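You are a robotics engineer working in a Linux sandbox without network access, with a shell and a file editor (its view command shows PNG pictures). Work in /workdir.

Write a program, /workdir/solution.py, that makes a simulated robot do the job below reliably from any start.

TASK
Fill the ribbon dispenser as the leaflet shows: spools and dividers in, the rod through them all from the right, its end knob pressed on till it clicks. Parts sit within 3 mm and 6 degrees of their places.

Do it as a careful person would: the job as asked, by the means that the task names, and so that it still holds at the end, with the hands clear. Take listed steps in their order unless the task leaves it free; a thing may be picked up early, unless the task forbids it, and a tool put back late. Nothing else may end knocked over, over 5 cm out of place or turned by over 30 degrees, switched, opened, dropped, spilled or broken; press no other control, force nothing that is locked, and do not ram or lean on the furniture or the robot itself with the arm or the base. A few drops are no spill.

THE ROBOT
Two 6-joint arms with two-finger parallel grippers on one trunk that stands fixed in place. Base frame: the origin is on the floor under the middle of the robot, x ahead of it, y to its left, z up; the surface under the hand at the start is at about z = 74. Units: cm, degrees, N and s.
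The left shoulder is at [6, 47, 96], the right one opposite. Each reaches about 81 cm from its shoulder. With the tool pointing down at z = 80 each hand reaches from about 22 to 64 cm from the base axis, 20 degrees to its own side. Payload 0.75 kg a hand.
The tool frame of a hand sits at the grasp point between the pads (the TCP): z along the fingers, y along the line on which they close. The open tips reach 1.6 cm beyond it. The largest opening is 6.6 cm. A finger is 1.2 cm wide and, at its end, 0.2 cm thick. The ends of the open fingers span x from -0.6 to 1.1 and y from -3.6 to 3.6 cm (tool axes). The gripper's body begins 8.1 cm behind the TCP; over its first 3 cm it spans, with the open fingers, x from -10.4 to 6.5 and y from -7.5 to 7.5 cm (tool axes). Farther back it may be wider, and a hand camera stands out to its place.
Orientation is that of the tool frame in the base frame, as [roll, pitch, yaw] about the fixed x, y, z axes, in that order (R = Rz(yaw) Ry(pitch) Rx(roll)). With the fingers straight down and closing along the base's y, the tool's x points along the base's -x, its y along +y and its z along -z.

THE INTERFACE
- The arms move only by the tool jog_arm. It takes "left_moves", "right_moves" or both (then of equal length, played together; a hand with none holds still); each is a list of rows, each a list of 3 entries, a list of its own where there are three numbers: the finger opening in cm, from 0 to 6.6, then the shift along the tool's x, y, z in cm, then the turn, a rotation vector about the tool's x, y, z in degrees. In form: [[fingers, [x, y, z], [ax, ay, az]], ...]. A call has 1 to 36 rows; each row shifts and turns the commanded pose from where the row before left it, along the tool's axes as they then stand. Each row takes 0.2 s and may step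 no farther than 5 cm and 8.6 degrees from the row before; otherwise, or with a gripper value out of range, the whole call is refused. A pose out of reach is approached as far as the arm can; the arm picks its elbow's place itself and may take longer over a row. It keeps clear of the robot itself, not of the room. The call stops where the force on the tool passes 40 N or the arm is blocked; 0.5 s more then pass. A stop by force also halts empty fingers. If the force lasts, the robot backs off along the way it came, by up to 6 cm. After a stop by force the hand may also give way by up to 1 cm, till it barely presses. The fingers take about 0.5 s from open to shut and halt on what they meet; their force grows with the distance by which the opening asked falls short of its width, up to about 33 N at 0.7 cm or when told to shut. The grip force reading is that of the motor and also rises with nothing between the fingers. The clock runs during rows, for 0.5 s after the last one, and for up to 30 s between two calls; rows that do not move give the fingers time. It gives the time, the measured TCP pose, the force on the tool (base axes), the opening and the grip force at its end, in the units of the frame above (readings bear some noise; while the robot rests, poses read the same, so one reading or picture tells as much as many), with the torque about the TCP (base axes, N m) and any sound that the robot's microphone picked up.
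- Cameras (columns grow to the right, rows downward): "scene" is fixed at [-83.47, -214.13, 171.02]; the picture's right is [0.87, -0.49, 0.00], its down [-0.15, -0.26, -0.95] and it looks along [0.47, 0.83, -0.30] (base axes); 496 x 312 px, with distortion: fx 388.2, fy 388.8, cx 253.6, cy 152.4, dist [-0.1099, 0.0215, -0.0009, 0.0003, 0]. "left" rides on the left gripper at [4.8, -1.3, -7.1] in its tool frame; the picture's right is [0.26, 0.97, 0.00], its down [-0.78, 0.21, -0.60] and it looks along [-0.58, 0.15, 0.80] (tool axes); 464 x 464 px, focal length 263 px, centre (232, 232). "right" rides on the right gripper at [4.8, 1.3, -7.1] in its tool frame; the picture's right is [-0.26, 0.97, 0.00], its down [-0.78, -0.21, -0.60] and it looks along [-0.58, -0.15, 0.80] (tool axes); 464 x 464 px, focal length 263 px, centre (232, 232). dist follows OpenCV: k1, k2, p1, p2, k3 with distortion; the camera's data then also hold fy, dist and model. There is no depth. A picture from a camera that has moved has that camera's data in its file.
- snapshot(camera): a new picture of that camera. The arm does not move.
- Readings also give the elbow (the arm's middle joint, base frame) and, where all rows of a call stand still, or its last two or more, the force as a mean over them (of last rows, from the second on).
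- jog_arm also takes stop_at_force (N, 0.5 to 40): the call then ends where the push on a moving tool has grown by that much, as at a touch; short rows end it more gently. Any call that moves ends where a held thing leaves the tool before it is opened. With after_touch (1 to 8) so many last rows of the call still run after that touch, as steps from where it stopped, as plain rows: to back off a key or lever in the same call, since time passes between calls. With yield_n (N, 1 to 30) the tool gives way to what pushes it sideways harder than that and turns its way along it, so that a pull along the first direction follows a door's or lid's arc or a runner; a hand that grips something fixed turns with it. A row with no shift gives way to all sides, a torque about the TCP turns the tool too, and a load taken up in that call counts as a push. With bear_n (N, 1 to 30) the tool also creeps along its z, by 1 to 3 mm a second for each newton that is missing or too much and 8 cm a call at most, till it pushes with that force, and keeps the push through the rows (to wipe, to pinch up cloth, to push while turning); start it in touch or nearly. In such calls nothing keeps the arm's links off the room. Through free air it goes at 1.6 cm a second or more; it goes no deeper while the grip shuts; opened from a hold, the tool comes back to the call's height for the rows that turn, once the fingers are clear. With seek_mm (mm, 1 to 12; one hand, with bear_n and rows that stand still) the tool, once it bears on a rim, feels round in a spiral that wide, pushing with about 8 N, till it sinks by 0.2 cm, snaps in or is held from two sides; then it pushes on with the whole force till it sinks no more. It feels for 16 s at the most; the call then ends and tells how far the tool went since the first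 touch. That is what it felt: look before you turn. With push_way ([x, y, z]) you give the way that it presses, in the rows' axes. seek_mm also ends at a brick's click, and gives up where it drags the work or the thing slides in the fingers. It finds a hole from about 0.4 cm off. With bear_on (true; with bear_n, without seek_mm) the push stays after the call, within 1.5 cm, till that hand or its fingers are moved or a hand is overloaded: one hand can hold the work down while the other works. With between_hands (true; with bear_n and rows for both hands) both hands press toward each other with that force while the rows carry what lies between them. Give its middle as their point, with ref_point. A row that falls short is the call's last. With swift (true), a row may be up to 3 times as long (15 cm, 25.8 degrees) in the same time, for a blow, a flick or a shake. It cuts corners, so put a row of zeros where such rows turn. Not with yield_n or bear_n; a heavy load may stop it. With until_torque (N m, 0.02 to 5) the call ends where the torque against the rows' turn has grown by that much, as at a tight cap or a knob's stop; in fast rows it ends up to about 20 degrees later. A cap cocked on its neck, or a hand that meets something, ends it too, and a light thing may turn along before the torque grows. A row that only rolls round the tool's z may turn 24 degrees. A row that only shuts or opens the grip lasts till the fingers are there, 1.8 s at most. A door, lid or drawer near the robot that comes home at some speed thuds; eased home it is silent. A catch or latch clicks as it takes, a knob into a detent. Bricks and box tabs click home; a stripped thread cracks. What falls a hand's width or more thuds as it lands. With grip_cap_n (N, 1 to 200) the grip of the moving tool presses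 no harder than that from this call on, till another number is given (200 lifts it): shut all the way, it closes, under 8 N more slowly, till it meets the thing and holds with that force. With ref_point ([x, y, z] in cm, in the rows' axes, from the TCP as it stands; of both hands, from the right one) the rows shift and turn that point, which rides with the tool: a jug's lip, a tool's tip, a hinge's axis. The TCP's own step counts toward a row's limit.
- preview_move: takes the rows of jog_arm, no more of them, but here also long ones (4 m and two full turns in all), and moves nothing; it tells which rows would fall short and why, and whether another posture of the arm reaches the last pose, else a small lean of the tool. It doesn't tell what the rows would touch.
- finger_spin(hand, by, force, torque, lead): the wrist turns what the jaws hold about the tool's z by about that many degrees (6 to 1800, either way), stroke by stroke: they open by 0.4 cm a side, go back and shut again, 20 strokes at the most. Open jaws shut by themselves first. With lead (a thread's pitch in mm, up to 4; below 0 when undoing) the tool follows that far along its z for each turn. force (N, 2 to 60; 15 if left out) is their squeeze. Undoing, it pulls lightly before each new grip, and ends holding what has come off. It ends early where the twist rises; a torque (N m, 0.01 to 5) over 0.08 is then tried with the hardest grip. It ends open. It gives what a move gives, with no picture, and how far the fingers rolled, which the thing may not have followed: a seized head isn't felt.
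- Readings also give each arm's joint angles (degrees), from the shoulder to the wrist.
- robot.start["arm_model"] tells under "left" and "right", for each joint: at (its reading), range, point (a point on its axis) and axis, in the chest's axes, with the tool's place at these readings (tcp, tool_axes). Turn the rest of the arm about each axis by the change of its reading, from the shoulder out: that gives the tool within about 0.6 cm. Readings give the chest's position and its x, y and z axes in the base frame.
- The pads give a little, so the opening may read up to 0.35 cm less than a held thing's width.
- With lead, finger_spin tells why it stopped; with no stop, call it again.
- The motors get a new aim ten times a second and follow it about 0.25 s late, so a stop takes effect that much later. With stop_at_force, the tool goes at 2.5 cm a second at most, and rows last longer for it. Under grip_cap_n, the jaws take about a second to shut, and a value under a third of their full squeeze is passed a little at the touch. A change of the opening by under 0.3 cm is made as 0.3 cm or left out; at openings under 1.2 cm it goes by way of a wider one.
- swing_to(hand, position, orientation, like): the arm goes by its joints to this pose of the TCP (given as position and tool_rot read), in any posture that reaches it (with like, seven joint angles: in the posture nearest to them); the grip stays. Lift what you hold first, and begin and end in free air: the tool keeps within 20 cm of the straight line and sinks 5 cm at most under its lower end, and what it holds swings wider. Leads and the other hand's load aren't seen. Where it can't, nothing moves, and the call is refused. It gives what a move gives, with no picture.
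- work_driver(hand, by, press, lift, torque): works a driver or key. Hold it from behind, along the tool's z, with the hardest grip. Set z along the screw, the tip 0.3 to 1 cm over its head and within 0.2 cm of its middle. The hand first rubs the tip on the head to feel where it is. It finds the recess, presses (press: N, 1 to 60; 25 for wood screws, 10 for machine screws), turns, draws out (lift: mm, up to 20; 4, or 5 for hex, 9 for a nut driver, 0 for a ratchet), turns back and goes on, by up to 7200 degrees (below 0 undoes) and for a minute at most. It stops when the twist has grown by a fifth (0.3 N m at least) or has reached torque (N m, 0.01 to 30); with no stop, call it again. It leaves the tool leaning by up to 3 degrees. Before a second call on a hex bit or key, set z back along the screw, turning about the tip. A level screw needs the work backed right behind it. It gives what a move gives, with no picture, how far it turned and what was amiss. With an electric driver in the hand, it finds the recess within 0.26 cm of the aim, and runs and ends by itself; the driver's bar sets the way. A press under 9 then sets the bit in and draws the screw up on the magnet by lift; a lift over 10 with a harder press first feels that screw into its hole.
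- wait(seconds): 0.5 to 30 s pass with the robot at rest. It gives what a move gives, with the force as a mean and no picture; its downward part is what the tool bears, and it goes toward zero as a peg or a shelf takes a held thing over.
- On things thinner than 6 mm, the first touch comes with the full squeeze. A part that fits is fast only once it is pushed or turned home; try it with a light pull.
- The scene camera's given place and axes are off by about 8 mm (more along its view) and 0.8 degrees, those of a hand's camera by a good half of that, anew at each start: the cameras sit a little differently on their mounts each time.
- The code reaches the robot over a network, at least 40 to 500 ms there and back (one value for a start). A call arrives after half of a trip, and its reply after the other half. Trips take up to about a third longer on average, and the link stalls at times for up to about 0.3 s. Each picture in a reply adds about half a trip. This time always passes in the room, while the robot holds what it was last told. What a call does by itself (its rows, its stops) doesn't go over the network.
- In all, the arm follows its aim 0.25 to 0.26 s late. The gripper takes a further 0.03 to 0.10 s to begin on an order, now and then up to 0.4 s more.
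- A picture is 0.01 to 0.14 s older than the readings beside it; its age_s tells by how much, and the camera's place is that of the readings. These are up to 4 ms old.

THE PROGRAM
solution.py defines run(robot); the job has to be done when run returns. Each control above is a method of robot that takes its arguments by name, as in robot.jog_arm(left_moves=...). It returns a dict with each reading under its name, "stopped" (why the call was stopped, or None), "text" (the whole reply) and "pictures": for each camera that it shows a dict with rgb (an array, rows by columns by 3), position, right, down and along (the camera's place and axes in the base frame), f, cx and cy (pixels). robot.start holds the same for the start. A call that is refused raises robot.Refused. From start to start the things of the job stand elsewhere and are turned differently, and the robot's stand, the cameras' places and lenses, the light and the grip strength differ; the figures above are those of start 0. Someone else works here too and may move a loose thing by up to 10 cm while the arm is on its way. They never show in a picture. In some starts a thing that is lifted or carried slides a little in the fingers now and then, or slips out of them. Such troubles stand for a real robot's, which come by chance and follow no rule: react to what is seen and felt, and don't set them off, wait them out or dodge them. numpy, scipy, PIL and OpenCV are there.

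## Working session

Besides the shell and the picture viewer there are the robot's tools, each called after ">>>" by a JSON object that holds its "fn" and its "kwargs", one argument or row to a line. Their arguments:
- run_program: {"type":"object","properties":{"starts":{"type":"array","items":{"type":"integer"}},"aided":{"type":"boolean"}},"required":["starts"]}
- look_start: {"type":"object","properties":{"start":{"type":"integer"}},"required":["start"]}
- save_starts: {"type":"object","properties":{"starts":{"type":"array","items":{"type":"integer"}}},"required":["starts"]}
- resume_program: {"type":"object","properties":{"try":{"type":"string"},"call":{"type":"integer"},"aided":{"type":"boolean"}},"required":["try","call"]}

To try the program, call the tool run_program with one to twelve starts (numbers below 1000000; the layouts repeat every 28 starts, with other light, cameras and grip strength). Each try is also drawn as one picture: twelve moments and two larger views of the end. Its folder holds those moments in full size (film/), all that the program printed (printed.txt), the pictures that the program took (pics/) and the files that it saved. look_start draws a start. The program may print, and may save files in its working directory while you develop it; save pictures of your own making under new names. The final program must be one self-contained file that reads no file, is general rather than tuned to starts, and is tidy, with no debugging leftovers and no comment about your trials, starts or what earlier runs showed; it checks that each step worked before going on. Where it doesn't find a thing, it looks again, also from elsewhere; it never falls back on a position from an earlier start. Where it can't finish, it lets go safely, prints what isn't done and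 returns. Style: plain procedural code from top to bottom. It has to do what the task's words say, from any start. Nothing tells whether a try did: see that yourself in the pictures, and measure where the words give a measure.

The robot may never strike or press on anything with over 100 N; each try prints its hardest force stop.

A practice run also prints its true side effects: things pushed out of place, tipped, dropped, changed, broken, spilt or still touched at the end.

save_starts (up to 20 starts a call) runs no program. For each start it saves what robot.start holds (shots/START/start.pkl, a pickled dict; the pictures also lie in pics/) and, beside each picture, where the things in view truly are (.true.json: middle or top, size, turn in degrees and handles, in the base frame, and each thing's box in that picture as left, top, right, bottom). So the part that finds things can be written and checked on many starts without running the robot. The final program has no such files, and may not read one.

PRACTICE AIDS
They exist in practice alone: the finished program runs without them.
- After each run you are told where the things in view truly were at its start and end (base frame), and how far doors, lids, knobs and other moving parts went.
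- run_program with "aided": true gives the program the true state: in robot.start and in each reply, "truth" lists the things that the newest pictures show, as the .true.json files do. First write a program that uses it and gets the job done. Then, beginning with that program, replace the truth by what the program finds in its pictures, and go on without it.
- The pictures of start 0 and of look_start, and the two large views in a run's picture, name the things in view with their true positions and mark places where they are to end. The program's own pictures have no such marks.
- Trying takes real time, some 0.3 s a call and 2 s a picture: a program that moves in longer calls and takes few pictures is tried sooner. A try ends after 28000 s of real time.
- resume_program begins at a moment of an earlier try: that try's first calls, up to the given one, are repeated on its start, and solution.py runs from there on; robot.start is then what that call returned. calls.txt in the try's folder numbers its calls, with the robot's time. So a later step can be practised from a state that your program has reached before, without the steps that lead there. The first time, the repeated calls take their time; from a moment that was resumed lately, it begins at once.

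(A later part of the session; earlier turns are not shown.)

>>> {"fn": "run_program", "kwargs": {
  "starts": [142,144,145,150,151,153,158,164,165,166]
}}

```text
start 142: the program ran to its end; ended at 880 s after 421 calls; force stops 0; side effects: none; picture: runs/039_start142/film.png
truly, at the start (base frame, cm): red satin spool middle [65.4, 33.0, 75.1], turned -35.0 degrees; yellow satin spool middle [45.2, 43.9, 77.4], turned 69.0 degrees; green satin spool middle [64.6, 21.3, 76.5], turned 57.0 degrees; blue satin spool middle [64.1, 41.5, 75.1], turned -175.0 degrees; purple satin spool middle [49.9, 27.9, 77.4], turned -174.0 degrees; spool divider middle [55.5, -6.2, 78.8], turned -90.0 degrees; spool divider middle [55.5, -10.7, 78.8], turned -90.0 degrees; spool divider middle [55.5, -15.2, 78.8], turned -90.0 degrees; spool divider middle [55.5, -19.7, 78.8], turned -90.0 degrees; spool rod middle [37.6, -12.8, 76.9], turned -180.0 degrees; end knob middle [39.7, 24.3, 76.3], turned -90.0 degrees; ribbon holder middle [46.7, 8.8, 78.1], turned -90.0 degrees; ribbon dispenser board middle [46.7, 8.8, 75.5], turned -90.0 degrees
truly, at the end (base frame, cm): red satin spool middle [46.9, 15.3, 78.8], turned -90.0 degrees; yellow satin spool middle [46.9, 12.3, 78.8], turned 90.0 degrees; green satin spool middle [46.9, 8.9, 78.8], turned 90.0 degrees; blue satin spool middle [46.9, 5.9, 78.8], turned -90.0 degrees; purple satin spool middle [46.9, 2.6, 78.8], turned 90.0 degrees; spool divider middle [46.9, 13.8, 80.0], turned 90.0 degrees; spool divider middle [46.9, 10.7, 80.0], turned 90.0 degrees; spool divider middle [46.9, 7.5, 80.0], turned 90.0 degrees; spool divider middle [46.9, 4.2, 80.0], turned 90.0 degrees; spool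 rod middle [46.9, 8.7, 78.7], turned -180.0 degrees; end knob middle [46.9, 18.8, 78.7], turned 0.0 degrees; ribbon holder middle [46.9, 9.0, 78.1], turned -90.0 degrees; ribbon dispenser board middle [46.8, 9.0, 75.5], turned -90.0 degrees
The dispenser is filled.

start 144: the program ran to its end; ended at 721 s after 385 calls; force stops 0; side effects: none; picture: runs/039_start144/film.png
truly, at the start (base frame, cm): red satin spool middle [70.9, 27.0, 76.5], turned 74.0 degrees; yellow satin spool middle [38.7, 40.8, 77.6], turned -90.0 degrees; green satin spool middle [53.3, 17.7, 77.4], turned 72.0 degrees; blue satin spool middle [49.3, 35.7, 77.4], turned -91.0 degrees; purple satin spool middle [43.6, 30.3, 77.4], turned -161.0 degrees; spool divider middle [50.5, -6.2, 78.8], turned -90.0 degrees; spool divider middle [50.5, -10.7, 78.8], turned -90.0 degrees; spool divider middle [50.5, -15.2, 78.8], turned -90.0 degrees; spool divider middle [50.5, -19.7, 78.8], turned -90.0 degrees; spool rod middle [32.6, -12.8, 76.9], turned -180.0 degrees; end knob middle [34.7, 24.3, 76.3], turned -90.0 degrees; ribbon holder middle [41.7, 8.8, 78.1], turned -90.0 degrees; ribbon dispenser board middle [41.7, 8.8, 75.5], turned -90.0 degrees
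truly, at the end (base frame, cm): red satin spool middle [41.8, 15.3, 78.8], turned 90.0 degrees; yellow satin spool middle [41.7, 12.2, 78.8], turned -90.0 degrees; green satin spool middle [41.7, 9.1, 78.8], turned 90.0 degrees; blue satin spool middle [41.7, 5.7, 78.8], turned -90.0 degrees; purple satin spool middle [41.7, 2.4, 78.8], turned 90.0 degrees; spool divider middle [41.8, 13.7, 80.0], turned 90.0 degrees; spool divider middle [41.8, 10.6, 80.0], turned 90.0 degrees; spool divider middle [41.8, 7.3, 80.0], turned 90.0 degrees; spool divider middle [41.8, 4.2, 80.0], turned 90.0 degrees; spool rod middle [41.8, 8.6, 78.7], turned 180.0 degrees; ribbon holder middle [41.7, 8.9, 78.1], turned -90.0 degrees; ribbon dispenser board middle [41.7, 8.8, 75.5], turned -90.0 degrees
Trouble: the red is not where it was
The dispenser is filled.

start 145: the program ran to its end; ended at 778 s after 395 calls; force stops 0; side effects: none; picture: runs/039_start145/film.png
truly, at the start (base frame, cm): red satin spool middle [55.3, 29.3, 77.3], turned 103.0 degrees; yellow satin spool middle [37.1, 32.9, 77.4], turned 100.0 degrees; green satin spool middle [62.3, 10.4, 76.5], turned 91.0 degrees; blue satin spool middle [59.1, 32.4, 75.1], turned -67.0 degrees; purple satin spool middle [42.9, 25.7, 77.4], turned 121.0 degrees; spool divider middle [50.5, -11.2, 78.8], turned -90.0 degrees; spool divider middle [50.5, -15.7, 78.8], turned -90.0 degrees; spool divider middle [50.5, -20.2, 78.8], turned -90.0 degrees; spool divider middle [50.5, -24.7, 78.8], turned -90.0 degrees; spool rod middle [32.6, -17.8, 76.9], turned -180.0 degrees; end knob middle [34.7, 19.3, 76.3], turned -72.0 degrees; ribbon holder middle [41.7, 3.8, 78.1], turned -90.0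 degrees; ribbon dispenser board middle [41.7, 3.8, 75.5], turned -90.0 degrees
truly, at the end (base frame, cm): red satin spool middle [41.8, 10.2, 78.8], turned 90.0 degrees; yellow satin spool middle [41.8, 7.2, 78.8], turned 90.0 degrees; green satin spool middle [41.8, 4.0, 78.8], turned 90.0 degrees; blue satin spool middle [41.8, 0.6, 78.8], turned -90.0 degrees; purple satin spool middle [41.8, -2.3, 78.8], turned 90.0 degrees; spool divider middle [41.9, 8.8, 80.0], turned 90.0 degrees; spool divider middle [41.8, 5.6, 80.0], turned 90.0 degrees; spool divider middle [41.9, 2.3, 80.0], turned 90.0 degrees; spool divider middle [41.9, -0.8, 80.0], turned 90.0 degrees; spool rod middle [41.9, 3.6, 78.7], turned -180.0 degrees; ribbon holder middle [41.8, 4.0, 78.1], turned -90.0 degrees; ribbon dispenser board middle [41.8, 3.9, 75.5], turned -90.0 degrees
The dispenser is filled.

start 150: the program ran to its end; ended at 703 s after 396 calls; force stops 0; side effects: none; picture: runs/039_start150/film.png
truly, at the start (base frame, cm): red satin spool middle [44.2, 32.8, 77.6], turned -90.0 degrees; yellow satin spool middle [33.7, 40.8, 77.6], turned -90.0 degrees; green satin spool middle [49.1, 27.0, 77.4], turned 142.0 degrees; blue satin spool middle [53.6, 33.3, 75.1], turned -65.0 degrees; purple satin spool middle [33.7, 32.8, 77.6], turned -90.0 degrees; spool divider middle [45.5, -6.2, 78.8], turned -90.0 degrees; spool divider middle [45.5, -10.7, 78.8], turned -90.0 degrees; spool divider middle [45.5, -15.2, 78.8], turned -90.0 degrees; spool divider middle [45.5, -19.7, 78.8], turned -90.0 degrees; spool rod middle [27.6, -12.8, 76.9], turned -180.0 degrees; end knob middle [29.7, 24.3, 76.3], turned -90.0 degrees; ribbon holder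 middle [36.7, 8.8, 78.1], turned -90.0 degrees; ribbon dispenser board middle [36.7, 8.8, 75.5], turned -90.0 degrees; leaflet middle [67.2, 22.2, 87.3], turned -100.0 degrees
truly, at the end (base frame, cm): red satin spool middle [36.8, 15.1, 78.8], turned -90.0 degrees; yellow satin spool middle [36.8, 12.1, 78.8], turned -90.0 degrees; green satin spool middle [36.8, 8.8, 78.8], turned 90.0 degrees; blue satin spool middle [36.8, 5.7, 78.8], turned -90.0 degrees; purple satin spool middle [36.8, 2.6, 78.8], turned -90.0 degrees; spool divider middle [36.9, 13.8, 80.0], turned 90.0 degrees; spool divider middle [36.9, 10.5, 80.0], turned 90.0 degrees; spool divider middle [36.9, 7.3, 80.0], turned 90.0 degrees; spool divider middle [36.8, 4.1, 80.0], turned 90.0 degrees; spool rod middle [36.9, 8.6, 78.7], turned -180.0 degrees; end knob middle [36.9, 18.8, 78.7], turned 0.0 degrees; ribbon holder middle [36.8, 8.9, 78.1], turned -90.0 degrees; ribbon dispenser board middle [36.8, 8.9, 75.5], turned -90.0 degrees; leaflet middle [67.2, 22.2, 87.3], turned -100.0 degrees
The dispenser is filled.

start 151: the program ran to its end; ended at 785 s after 409 calls; force stops 0; side effects: none; picture: runs/039_start151/film.png
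truly, at the start (base frame, cm): red satin spool middle [57.5, 31.6, 77.4], turned 123.0 degrees; yellow satin spool middle [42.9, 39.5, 77.4], turned 71.0 degrees; green satin spool middle [55.1, 15.2, 77.4], turned 80.0 degrees; blue satin spool middle [75.7, 38.7, 76.5], turned -87.0 degrees; purple satin spool middle [49.1, 26.0, 77.4], turned -90.0 degrees; spool divider middle [55.5, -11.2, 78.8], turned -90.0 degrees; spool divider middle [55.5, -15.7, 78.8], turned -90.0 degrees; spool divider middle [55.5, -20.2, 78.8], turned -90.0 degrees; spool divider middle [55.5, -24.7, 78.8], turned -90.0 degrees; spool rod middle [37.6, -17.8, 76.9], turned -180.0 degrees; end knob middle [39.7, 19.3, 76.3], turned -57.0 degrees; ribbon holder middle [46.7, 3.8, 78.1], turned -90.0 degrees; ribbon dispenser board middle [46.7, 3.8, 75.5], turned -90.0 degrees
truly, at the end (base frame, cm): red satin spool middle [47.0, 10.8, 78.8], turned 90.0 degrees; yellow satin spool middle [47.0, 7.5, 78.8], turned 90.0 degrees; green satin spool middle [47.0, 4.1, 78.8], turned 90.0 degrees; blue satin spool middle [47.0, 0.9, 78.8], turned 90.0 degrees; purple satin spool middle [47.0, -2.2, 78.8], turned -90.0 degrees; spool divider middle [47.0, 9.0, 80.0], turned 90.0 degrees; spool divider middle [47.0, 5.8, 80.0], turned 90.0 degrees; spool divider middle [47.0, 2.6, 80.0], turned 90.0 degrees; spool divider middle [47.0, -0.6, 80.0], turned 90.0 degrees; spool rod middle [47.0, 3.9, 78.7], turned 180.0 degrees; end knob middle [47.0, 14.0, 78.7], turned 0.0 degrees; ribbon holder middle [47.0, 4.2, 78.1], turned -90.0 degrees; ribbon dispenser board middle [46.9, 4.1, 75.5], turned -90.0 degrees; leaflet middle [78.4, 14.5, 87.3], turned -93.0 degrees
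Trouble: the rod jams
The dispenser is filled.

start 153: the program ran to its end; ended at 822 s after 423 calls; force stops 0; side effects: none; picture: runs/039_start153/film.png
truly, at the start (base frame, cm): red satin spool middle [64.8, 24.1, 76.5], turned 94.0 degrees; yellow satin spool middle [38.8, 32.2, 77.4], turned 161.0 degrees; green satin spool middle [54.1, 9.7, 77.4], turned -150.0 degrees; blue satin spool middle [42.4, 31.4, 77.4], turned 104.0 degrees; purple satin spool middle [44.3, 27.3, 77.4], turned 29.0 degrees; spool divider middle [50.5, -11.2, 78.8], turned -90.0 degrees; spool divider middle [50.5, -15.7, 78.8], turned -90.0 degrees; spool divider middle [50.5, -20.2, 78.8], turned -90.0 degrees; spool divider middle [50.5, -24.7, 78.8], turned -90.0 degrees; spool rod middle [32.6, -17.8, 76.9], turned 180.0 degrees; end knob middle [34.7, 19.3, 76.3], turned -133.0 degrees; ribbon holder middle [41.7, 3.8, 78.1], turned -90.0 degrees; ribbon dispenser board middle [41.7, 3.8, 75.5], turned -90.0 degrees
truly, at the end (base frame, cm): red satin spool middle [41.7, 10.2, 78.8], turned 90.0 degrees; yellow satin spool middle [41.7, 7.1, 78.8], turned 90.0 degrees; green satin spool middle [41.7, 3.9, 78.8], turned -90.0 degrees; blue satin spool middle [41.8, 0.7, 78.8], turned 90.0 degrees; purple satin spool middle [41.8, -2.5, 78.8], turned -90.0 degrees; spool divider middle [41.7, 8.6, 80.0], turned 90.0 degrees; spool divider middle [41.7, 5.4, 80.0], turned 90.0 degrees; spool divider middle [41.8, 2.2, 80.0], turned 90.0 degrees; spool divider middle [41.8, -1.0, 80.0], turned 90.0 degrees; spool rod middle [41.8, 3.5, 78.7], turned -180.0 degrees; ribbon holder middle [41.8, 3.9, 78.1], turned -90.0 degrees; ribbon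 dispenser board middle [41.7, 3.8, 75.5], turned -90.0 degrees
The dispenser is filled.

start 158: the program ran to its end; ended at 716 s after 411 calls; force stops 0; side effects: none; picture: runs/039_start158/film.png
truly, at the start (base frame, cm): red satin spool middle [58.3, 25.1, 77.4], turned -23.0 degrees; yellow satin spool middle [44.8, 31.5, 77.4], turned -85.0 degrees; green satin spool middle [58.1, 11.5, 77.4], turned -107.0 degrees; blue satin spool middle [64.3, 32.3, 76.5], turned -64.0 degrees; purple satin spool middle [43.7, 27.8, 77.6], turned -90.0 degrees; spool divider middle [55.5, -11.2, 78.8], turned -90.0 degrees; spool divider middle [55.5, -15.7, 78.8], turned -90.0 degrees; spool divider middle [55.5, -20.2, 78.8], turned -90.0 degrees; spool divider middle [55.5, -24.7, 78.8], turned -90.0 degrees; spool rod middle [37.6, -17.8, 76.9], turned -180.0 degrees; end knob middle [39.7, 19.3, 76.3], turned -90.0 degrees; ribbon holder middle [46.7, 3.8, 78.1], turned -90.0 degrees; ribbon dispenser board middle [46.7, 3.8, 75.5], turned -90.0 degrees
truly, at the end (base frame, cm): red satin spool middle [46.6, 10.2, 78.8], turned -90.0 degrees; yellow satin spool middle [46.6, 7.0, 78.8], turned -90.0 degrees; green satin spool middle [46.6, 3.8, 78.8], turned -90.0 degrees; blue satin spool middle [46.6, 0.6, 78.8], turned -90.0 degrees; purple satin spool middle [46.6, -2.4, 78.8], turned -90.0 degrees; spool divider middle [46.7, 8.6, 80.0], turned 90.0 degrees; spool divider middle [46.7, 5.5, 80.0], turned 90.0 degrees; spool divider middle [46.7, 2.2, 80.0], turned 90.0 degrees; spool divider middle [46.7, -0.9, 80.0], turned 90.0 degrees; spool rod middle [46.6, 3.5, 78.7], turned 180.0 degrees; ribbon holder middle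 [46.6, 3.9, 78.1], turned -90.0 degrees; ribbon dispenser board middle [46.7, 3.8, 75.5], turned -90.0 degrees
The dispenser is filled.

start 164: the program ran to its end; ended at 714 s after 392 calls; force stops 0; side effects: none; picture: runs/039_start164/film.png
truly, at the start (base frame, cm): red satin spool middle [58.2, 29.1, 76.5], turned 57.0 degrees; yellow satin spool middle [35.8, 43.8, 75.1], turned -56.0 degrees; green satin spool middle [48.1, 16.5, 77.4], turned 96.0 degrees; blue satin spool middle [50.6, 39.4, 77.4], turned 27.0 degrees; purple satin spool middle [38.1, 31.8, 77.4], turned 84.0 degrees; spool divider middle [50.5, -11.2, 78.8], turned -90.0 degrees; spool divider middle [50.5, -15.7, 78.8], turned -90.0 degrees; spool divider middle [50.5, -20.2, 78.8], turned -90.0 degrees; spool divider middle [50.5, -24.7, 78.8], turned -90.0 degrees; spool rod middle [32.6, -17.8, 76.9], turned -180.0 degrees; end knob middle [34.7, 19.3, 76.3], turned -90.0 degrees; ribbon holder middle [41.7, 3.8, 78.1], turned -90.0 degrees; ribbon dispenser board middle [41.7, 3.8, 75.5], turned -90.0 degrees
truly, at the end (base frame, cm): red satin spool middle [41.8, 10.2, 78.8], turned 90.0 degrees; yellow satin spool middle [41.8, 7.2, 78.8], turned -90.0 degrees; green satin spool middle [41.8, 3.8, 78.8], turned 90.0 degrees; blue satin spool middle [41.8, 0.7, 78.8], turned -90.0 degrees; purple satin spool middle [41.8, -2.3, 78.8], turned 90.0 degrees; spool divider middle [41.8, 8.7, 80.0], turned 90.0 degrees; spool divider middle [41.8, 5.5, 80.0], turned 90.0 degrees; spool divider middle [41.8, 2.3, 80.0], turned 90.0 degrees; spool divider middle [41.8, -0.8, 80.0], turned 90.0 degrees; spool rod middle [41.8, 3.6, 78.7], turned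 -180.0 degrees; end knob middle [41.8, 13.7, 78.7], turned 178.0 degrees; ribbon holder middle [41.8, 3.9, 78.1], turned -90.0 degrees; ribbon dispenser board middle [41.7, 3.8, 75.5], turned -90.0 degrees
The dispenser is filled.

start 165: the program ran to its end; ended at 901 s after 436 calls; force stops 0; side effects: none; picture: runs/039_start165/film.png
truly, at the start (base frame, cm): red satin spool middle [65.1, 30.5, 76.5], turned -103.0 degrees; yellow satin spool middle [32.3, 55.4, 75.1], turned -81.0 degrees; green satin spool middle [44.2, 29.8, 77.6], turned -90.0 degrees; blue satin spool middle [47.6, 47.9, 77.4], turned 5.0 degrees; purple satin spool middle [37.1, 31.7, 77.4], turned 151.0 degrees; spool divider middle [45.5, -1.2, 78.8], turned -90.0 degrees; spool divider middle [45.5, -5.7, 78.8], turned -90.0 degrees; spool divider middle [45.5, -10.2, 78.8], turned -90.0 degrees; spool divider middle [45.5, -14.7, 78.8], turned -90.0 degrees; spool rod middle [27.6, -7.8, 76.9], turned -180.0 degrees; end knob middle [29.7, 29.3, 76.3], turned -33.0 degrees; ribbon holder middle [36.7, 13.8, 78.1], turned -90.0 degrees; ribbon dispenser board middle [36.7, 13.8, 75.5], turned -90.0 degrees; leaflet middle [65.6, 6.6, 87.3], turned -92.0 degrees
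truly, at the end (base frame, cm): red satin spool middle [36.8, 20.6, 78.8], turned 90.0 degrees; yellow satin spool middle [36.8, 17.2, 78.8], turned 90.0 degrees; green satin spool middle [36.8, 14.0, 78.8], turned -90.0 degrees; blue satin spool middle [36.8, 10.8, 78.8], turned -90.0 degrees; purple satin spool middle [36.8, 7.7, 78.8], turned 90.0 degrees; spool divider middle [36.9, 18.8, 80.0], turned 90.0 degrees; spool divider middle [36.9, 15.6, 80.0], turned 90.0 degrees; spool divider middle [36.8, 12.4, 80.0], turned 90.0 degrees; spool divider middle [36.9, 9.2, 80.0], turned 90.0 degrees; spool rod middle [36.8, 13.7, 78.7], turned 180.0 degrees; end knob middle [36.8, 23.8, 78.7], turned 180.0 degrees; ribbon holder middle [36.8, 14.0, 78.1], turned -90.0 degrees; ribbon dispenser board middle [36.8, 13.9, 75.5], turned -90.0 degrees; leaflet middle [65.6, 6.6, 87.3], turned -92.0 degrees
Trouble: the red is not where it was
The dispenser is filled.

start 166: the program ran to its end; ended at 975 s after 442 calls; force stops 0; side effects: none; picture: runs/039_start166/film.png
truly, at the start (base frame, cm): red satin spool middle [54.4, 31.0, 75.1], turned 70.0 degrees; yellow satin spool middle [33.7, 35.8, 77.6], turned -90.0 degrees; green satin spool middle [47.3, 15.5, 77.4], turned 43.0 degrees; blue satin spool middle [53.6, 36.0, 75.1], turned -46.0 degrees; purple satin spool middle [40.0, 25.1, 77.4], turned 120.0 degrees; spool divider middle [45.5, -11.2, 78.8], turned -90.0 degrees; spool divider middle [45.5, -15.7, 78.8], turned -90.0 degrees; spool divider middle [45.5, -20.2, 78.8], turned -90.0 degrees; spool divider middle [45.5, -24.7, 78.8], turned -90.0 degrees; spool rod middle [27.6, -17.8, 76.9], turned -180.0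 degrees; end knob middle [29.7, 19.3, 76.3], turned -90.0 degrees; ribbon holder middle [36.7, 3.8, 78.1], turned -90.0 degrees; ribbon dispenser board middle [36.7, 3.8, 75.5], turned -90.0 degrees
truly, at the end (base frame, cm): red satin spool middle [36.7, 10.2, 78.8], turned 90.0 degrees; yellow satin spool middle [36.7, 7.2, 78.8], turned -90.0 degrees; green satin spool middle [36.8, 4.0, 78.8], turned 90.0 degrees; blue satin spool middle [36.8, 0.6, 78.8], turned -90.0 degrees; purple satin spool middle [36.8, -2.4, 78.8], turned 90.0 degrees; spool divider middle [36.8, 8.7, 80.0], turned 91.0 degrees; spool divider middle [36.8, 5.5, 80.0], turned 90.0 degrees; spool divider middle [36.8, 2.3, 80.0], turned 90.0 degrees; spool divider middle [36.8, -0.8, 80.0], turned 90.0 degrees; spool rod middle [36.8, 3.6, 78.7], turned -179.0 degrees; ribbon holder middle [36.8, 3.9, 78.1], turned -90.0 degrees; ribbon dispenser board middle [36.8, 3.9, 75.5], turned -90.0 degrees
The dispenser is filled.
```

```bash
cd /workdir && cat > dev/finalcheck.py <<'EOF'
import glob,cv2,numpy as np
def grid(t,cols):
    while len(t)%cols: t.append(t[0]*0)
    return np.vstack([np.hstack(t[i:i+cols]) for i in range(0,len(t),cols)])
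run=lambda s:glob.glob(f'runs/03[789]_start{s}')[0]
t=[]
for s in (144,145,146,147,153,154,155,158,166):
    p=sorted(glob.glob(run(s)+'/pics/*_left.png'))[-3]
    im=cv2.imread(p)[::-1,::-1][190:464].copy();cv2.putText(im,str(s),(4,16),0,0.6,(0,255,255),2);t.append(im)
cv2.imwrite('v/knobs.png',grid(t,3))
t=[]
for s in range(140,168):
    best=None
    for p in sorted(glob.glob(run(s)+'/pics/*t.png')):
        im=cv2.imread(p)[::-1,::-1];h=cv2.cvtColor(im,cv2.COLOR_BGR2HSV)
        g=h[...,2].astype(np.float32);busy=cv2.blur(np.float32(np.abs(cv2.Laplacian(cv2.GaussianBlur(g,(0,0),.8),-1))>7),(41,41))
        m=np.uint8((h[...,1]<60)&(g>0.8*np.percentile(g,98))&(busy>0.12));m=cv2.morphologyEx(m,cv2.MORPH_CLOSE,np.ones((15,15)))
        n,lab,st,_=cv2.connectedComponentsWithStats(m)
        if n>1:
            k=1+st[1:,4].argmax()
            if best is None or st[k,4]>best[0]: best=(st[k,4],im,st[k,:4])
    x,y,w,hh=best[2];im=cv2.resize(np.ascontiguousarray(best[1][y:y+hh,x:x+w]),(300,200),interpolation=cv2.INTER_CUBIC)
    cv2.putText(im,str(s),(4,16),0,0.6,(0,0,255),2);t.append(im)
cv2.imwrite('v/leaflets.png',grid(t,5))
EOF
python3 dev/finalcheck.py; md5sum solution.py runs/039_start166/solution.py runs/037_start140/solution.py
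```

```text
22df6f945f9e71aa65585f979ebc5363  solution.py
22df6f945f9e71aa65585f979ebc5363  runs/039_start166/solution.py
22df6f945f9e71aa65585f979ebc5363  runs/037_start140/solution.py
```

View /workdir/v/knobs.png

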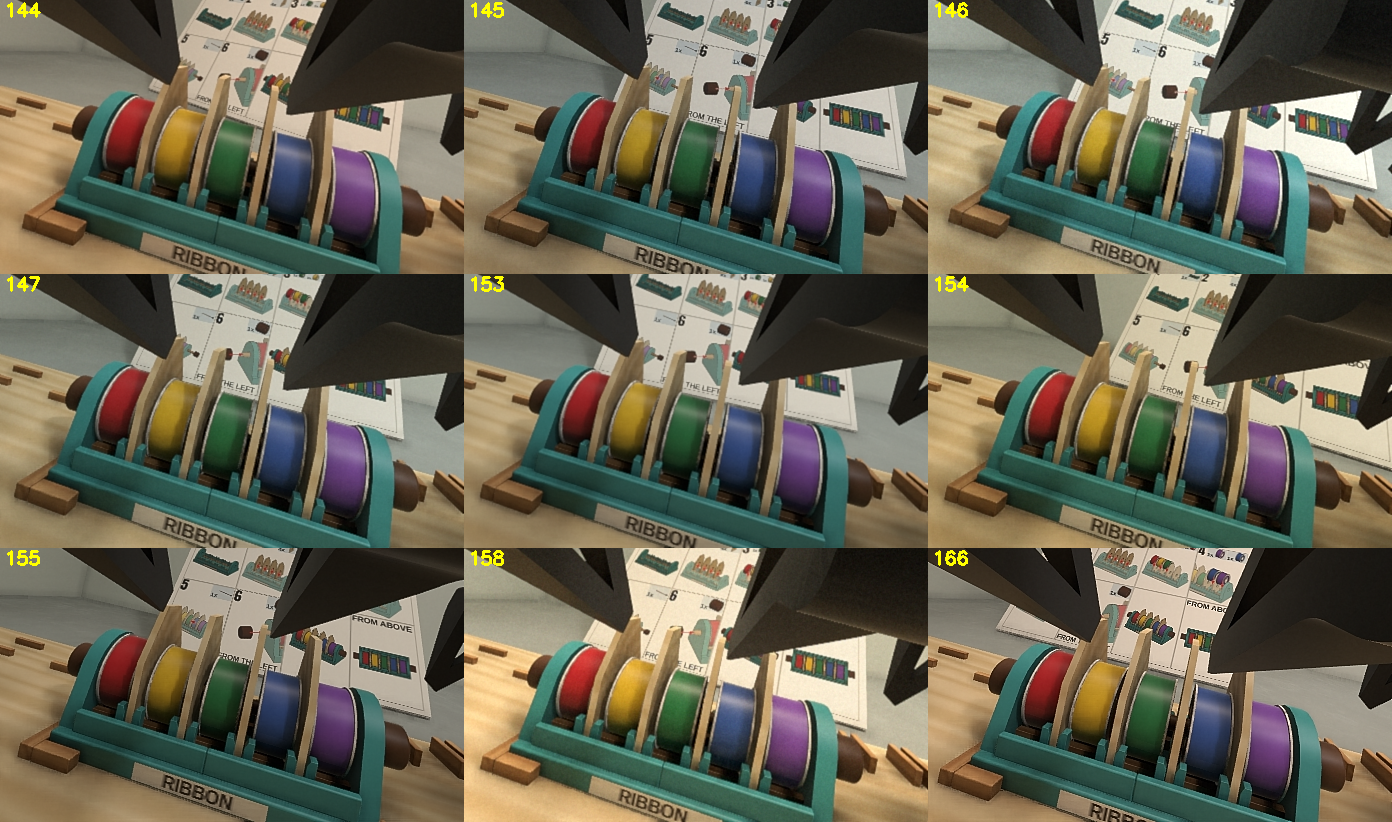

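View /workdir/v/leaflets.png

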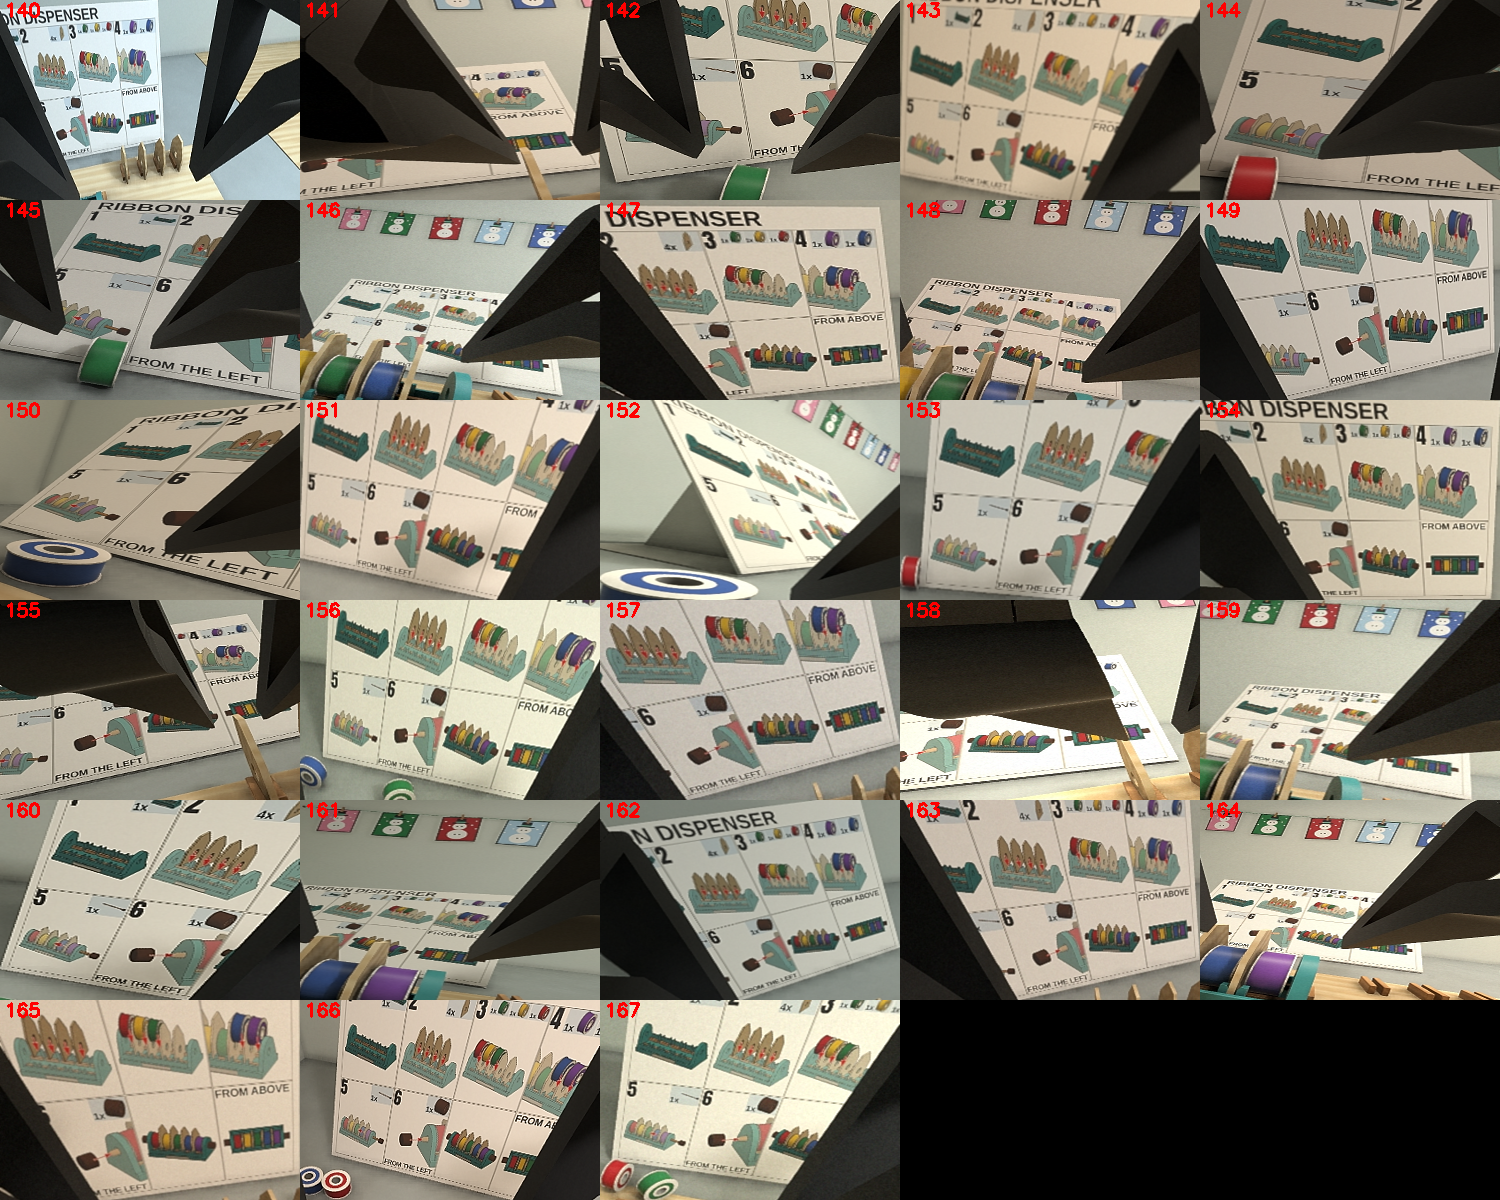

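```bash
cd /workdir && md5sum solution.py solution_final_candidate.py && wc -l solution.py && python3 -c "import ast;ast.parse(open('solution.py').read());print('parses')" && grep -nE "open\(|imwrite|truth|pickle|np\.load|np\.save" solution.py | head; ls runs | tail -4
```

```text
22df6f945f9e71aa65585f979ebc5363  solution.py
22df6f945f9e71aa65585f979ebc5363  solution_final_candidate.py
2144 solution.py
parses
039_start158
039_start164
039_start165
039_start166
```

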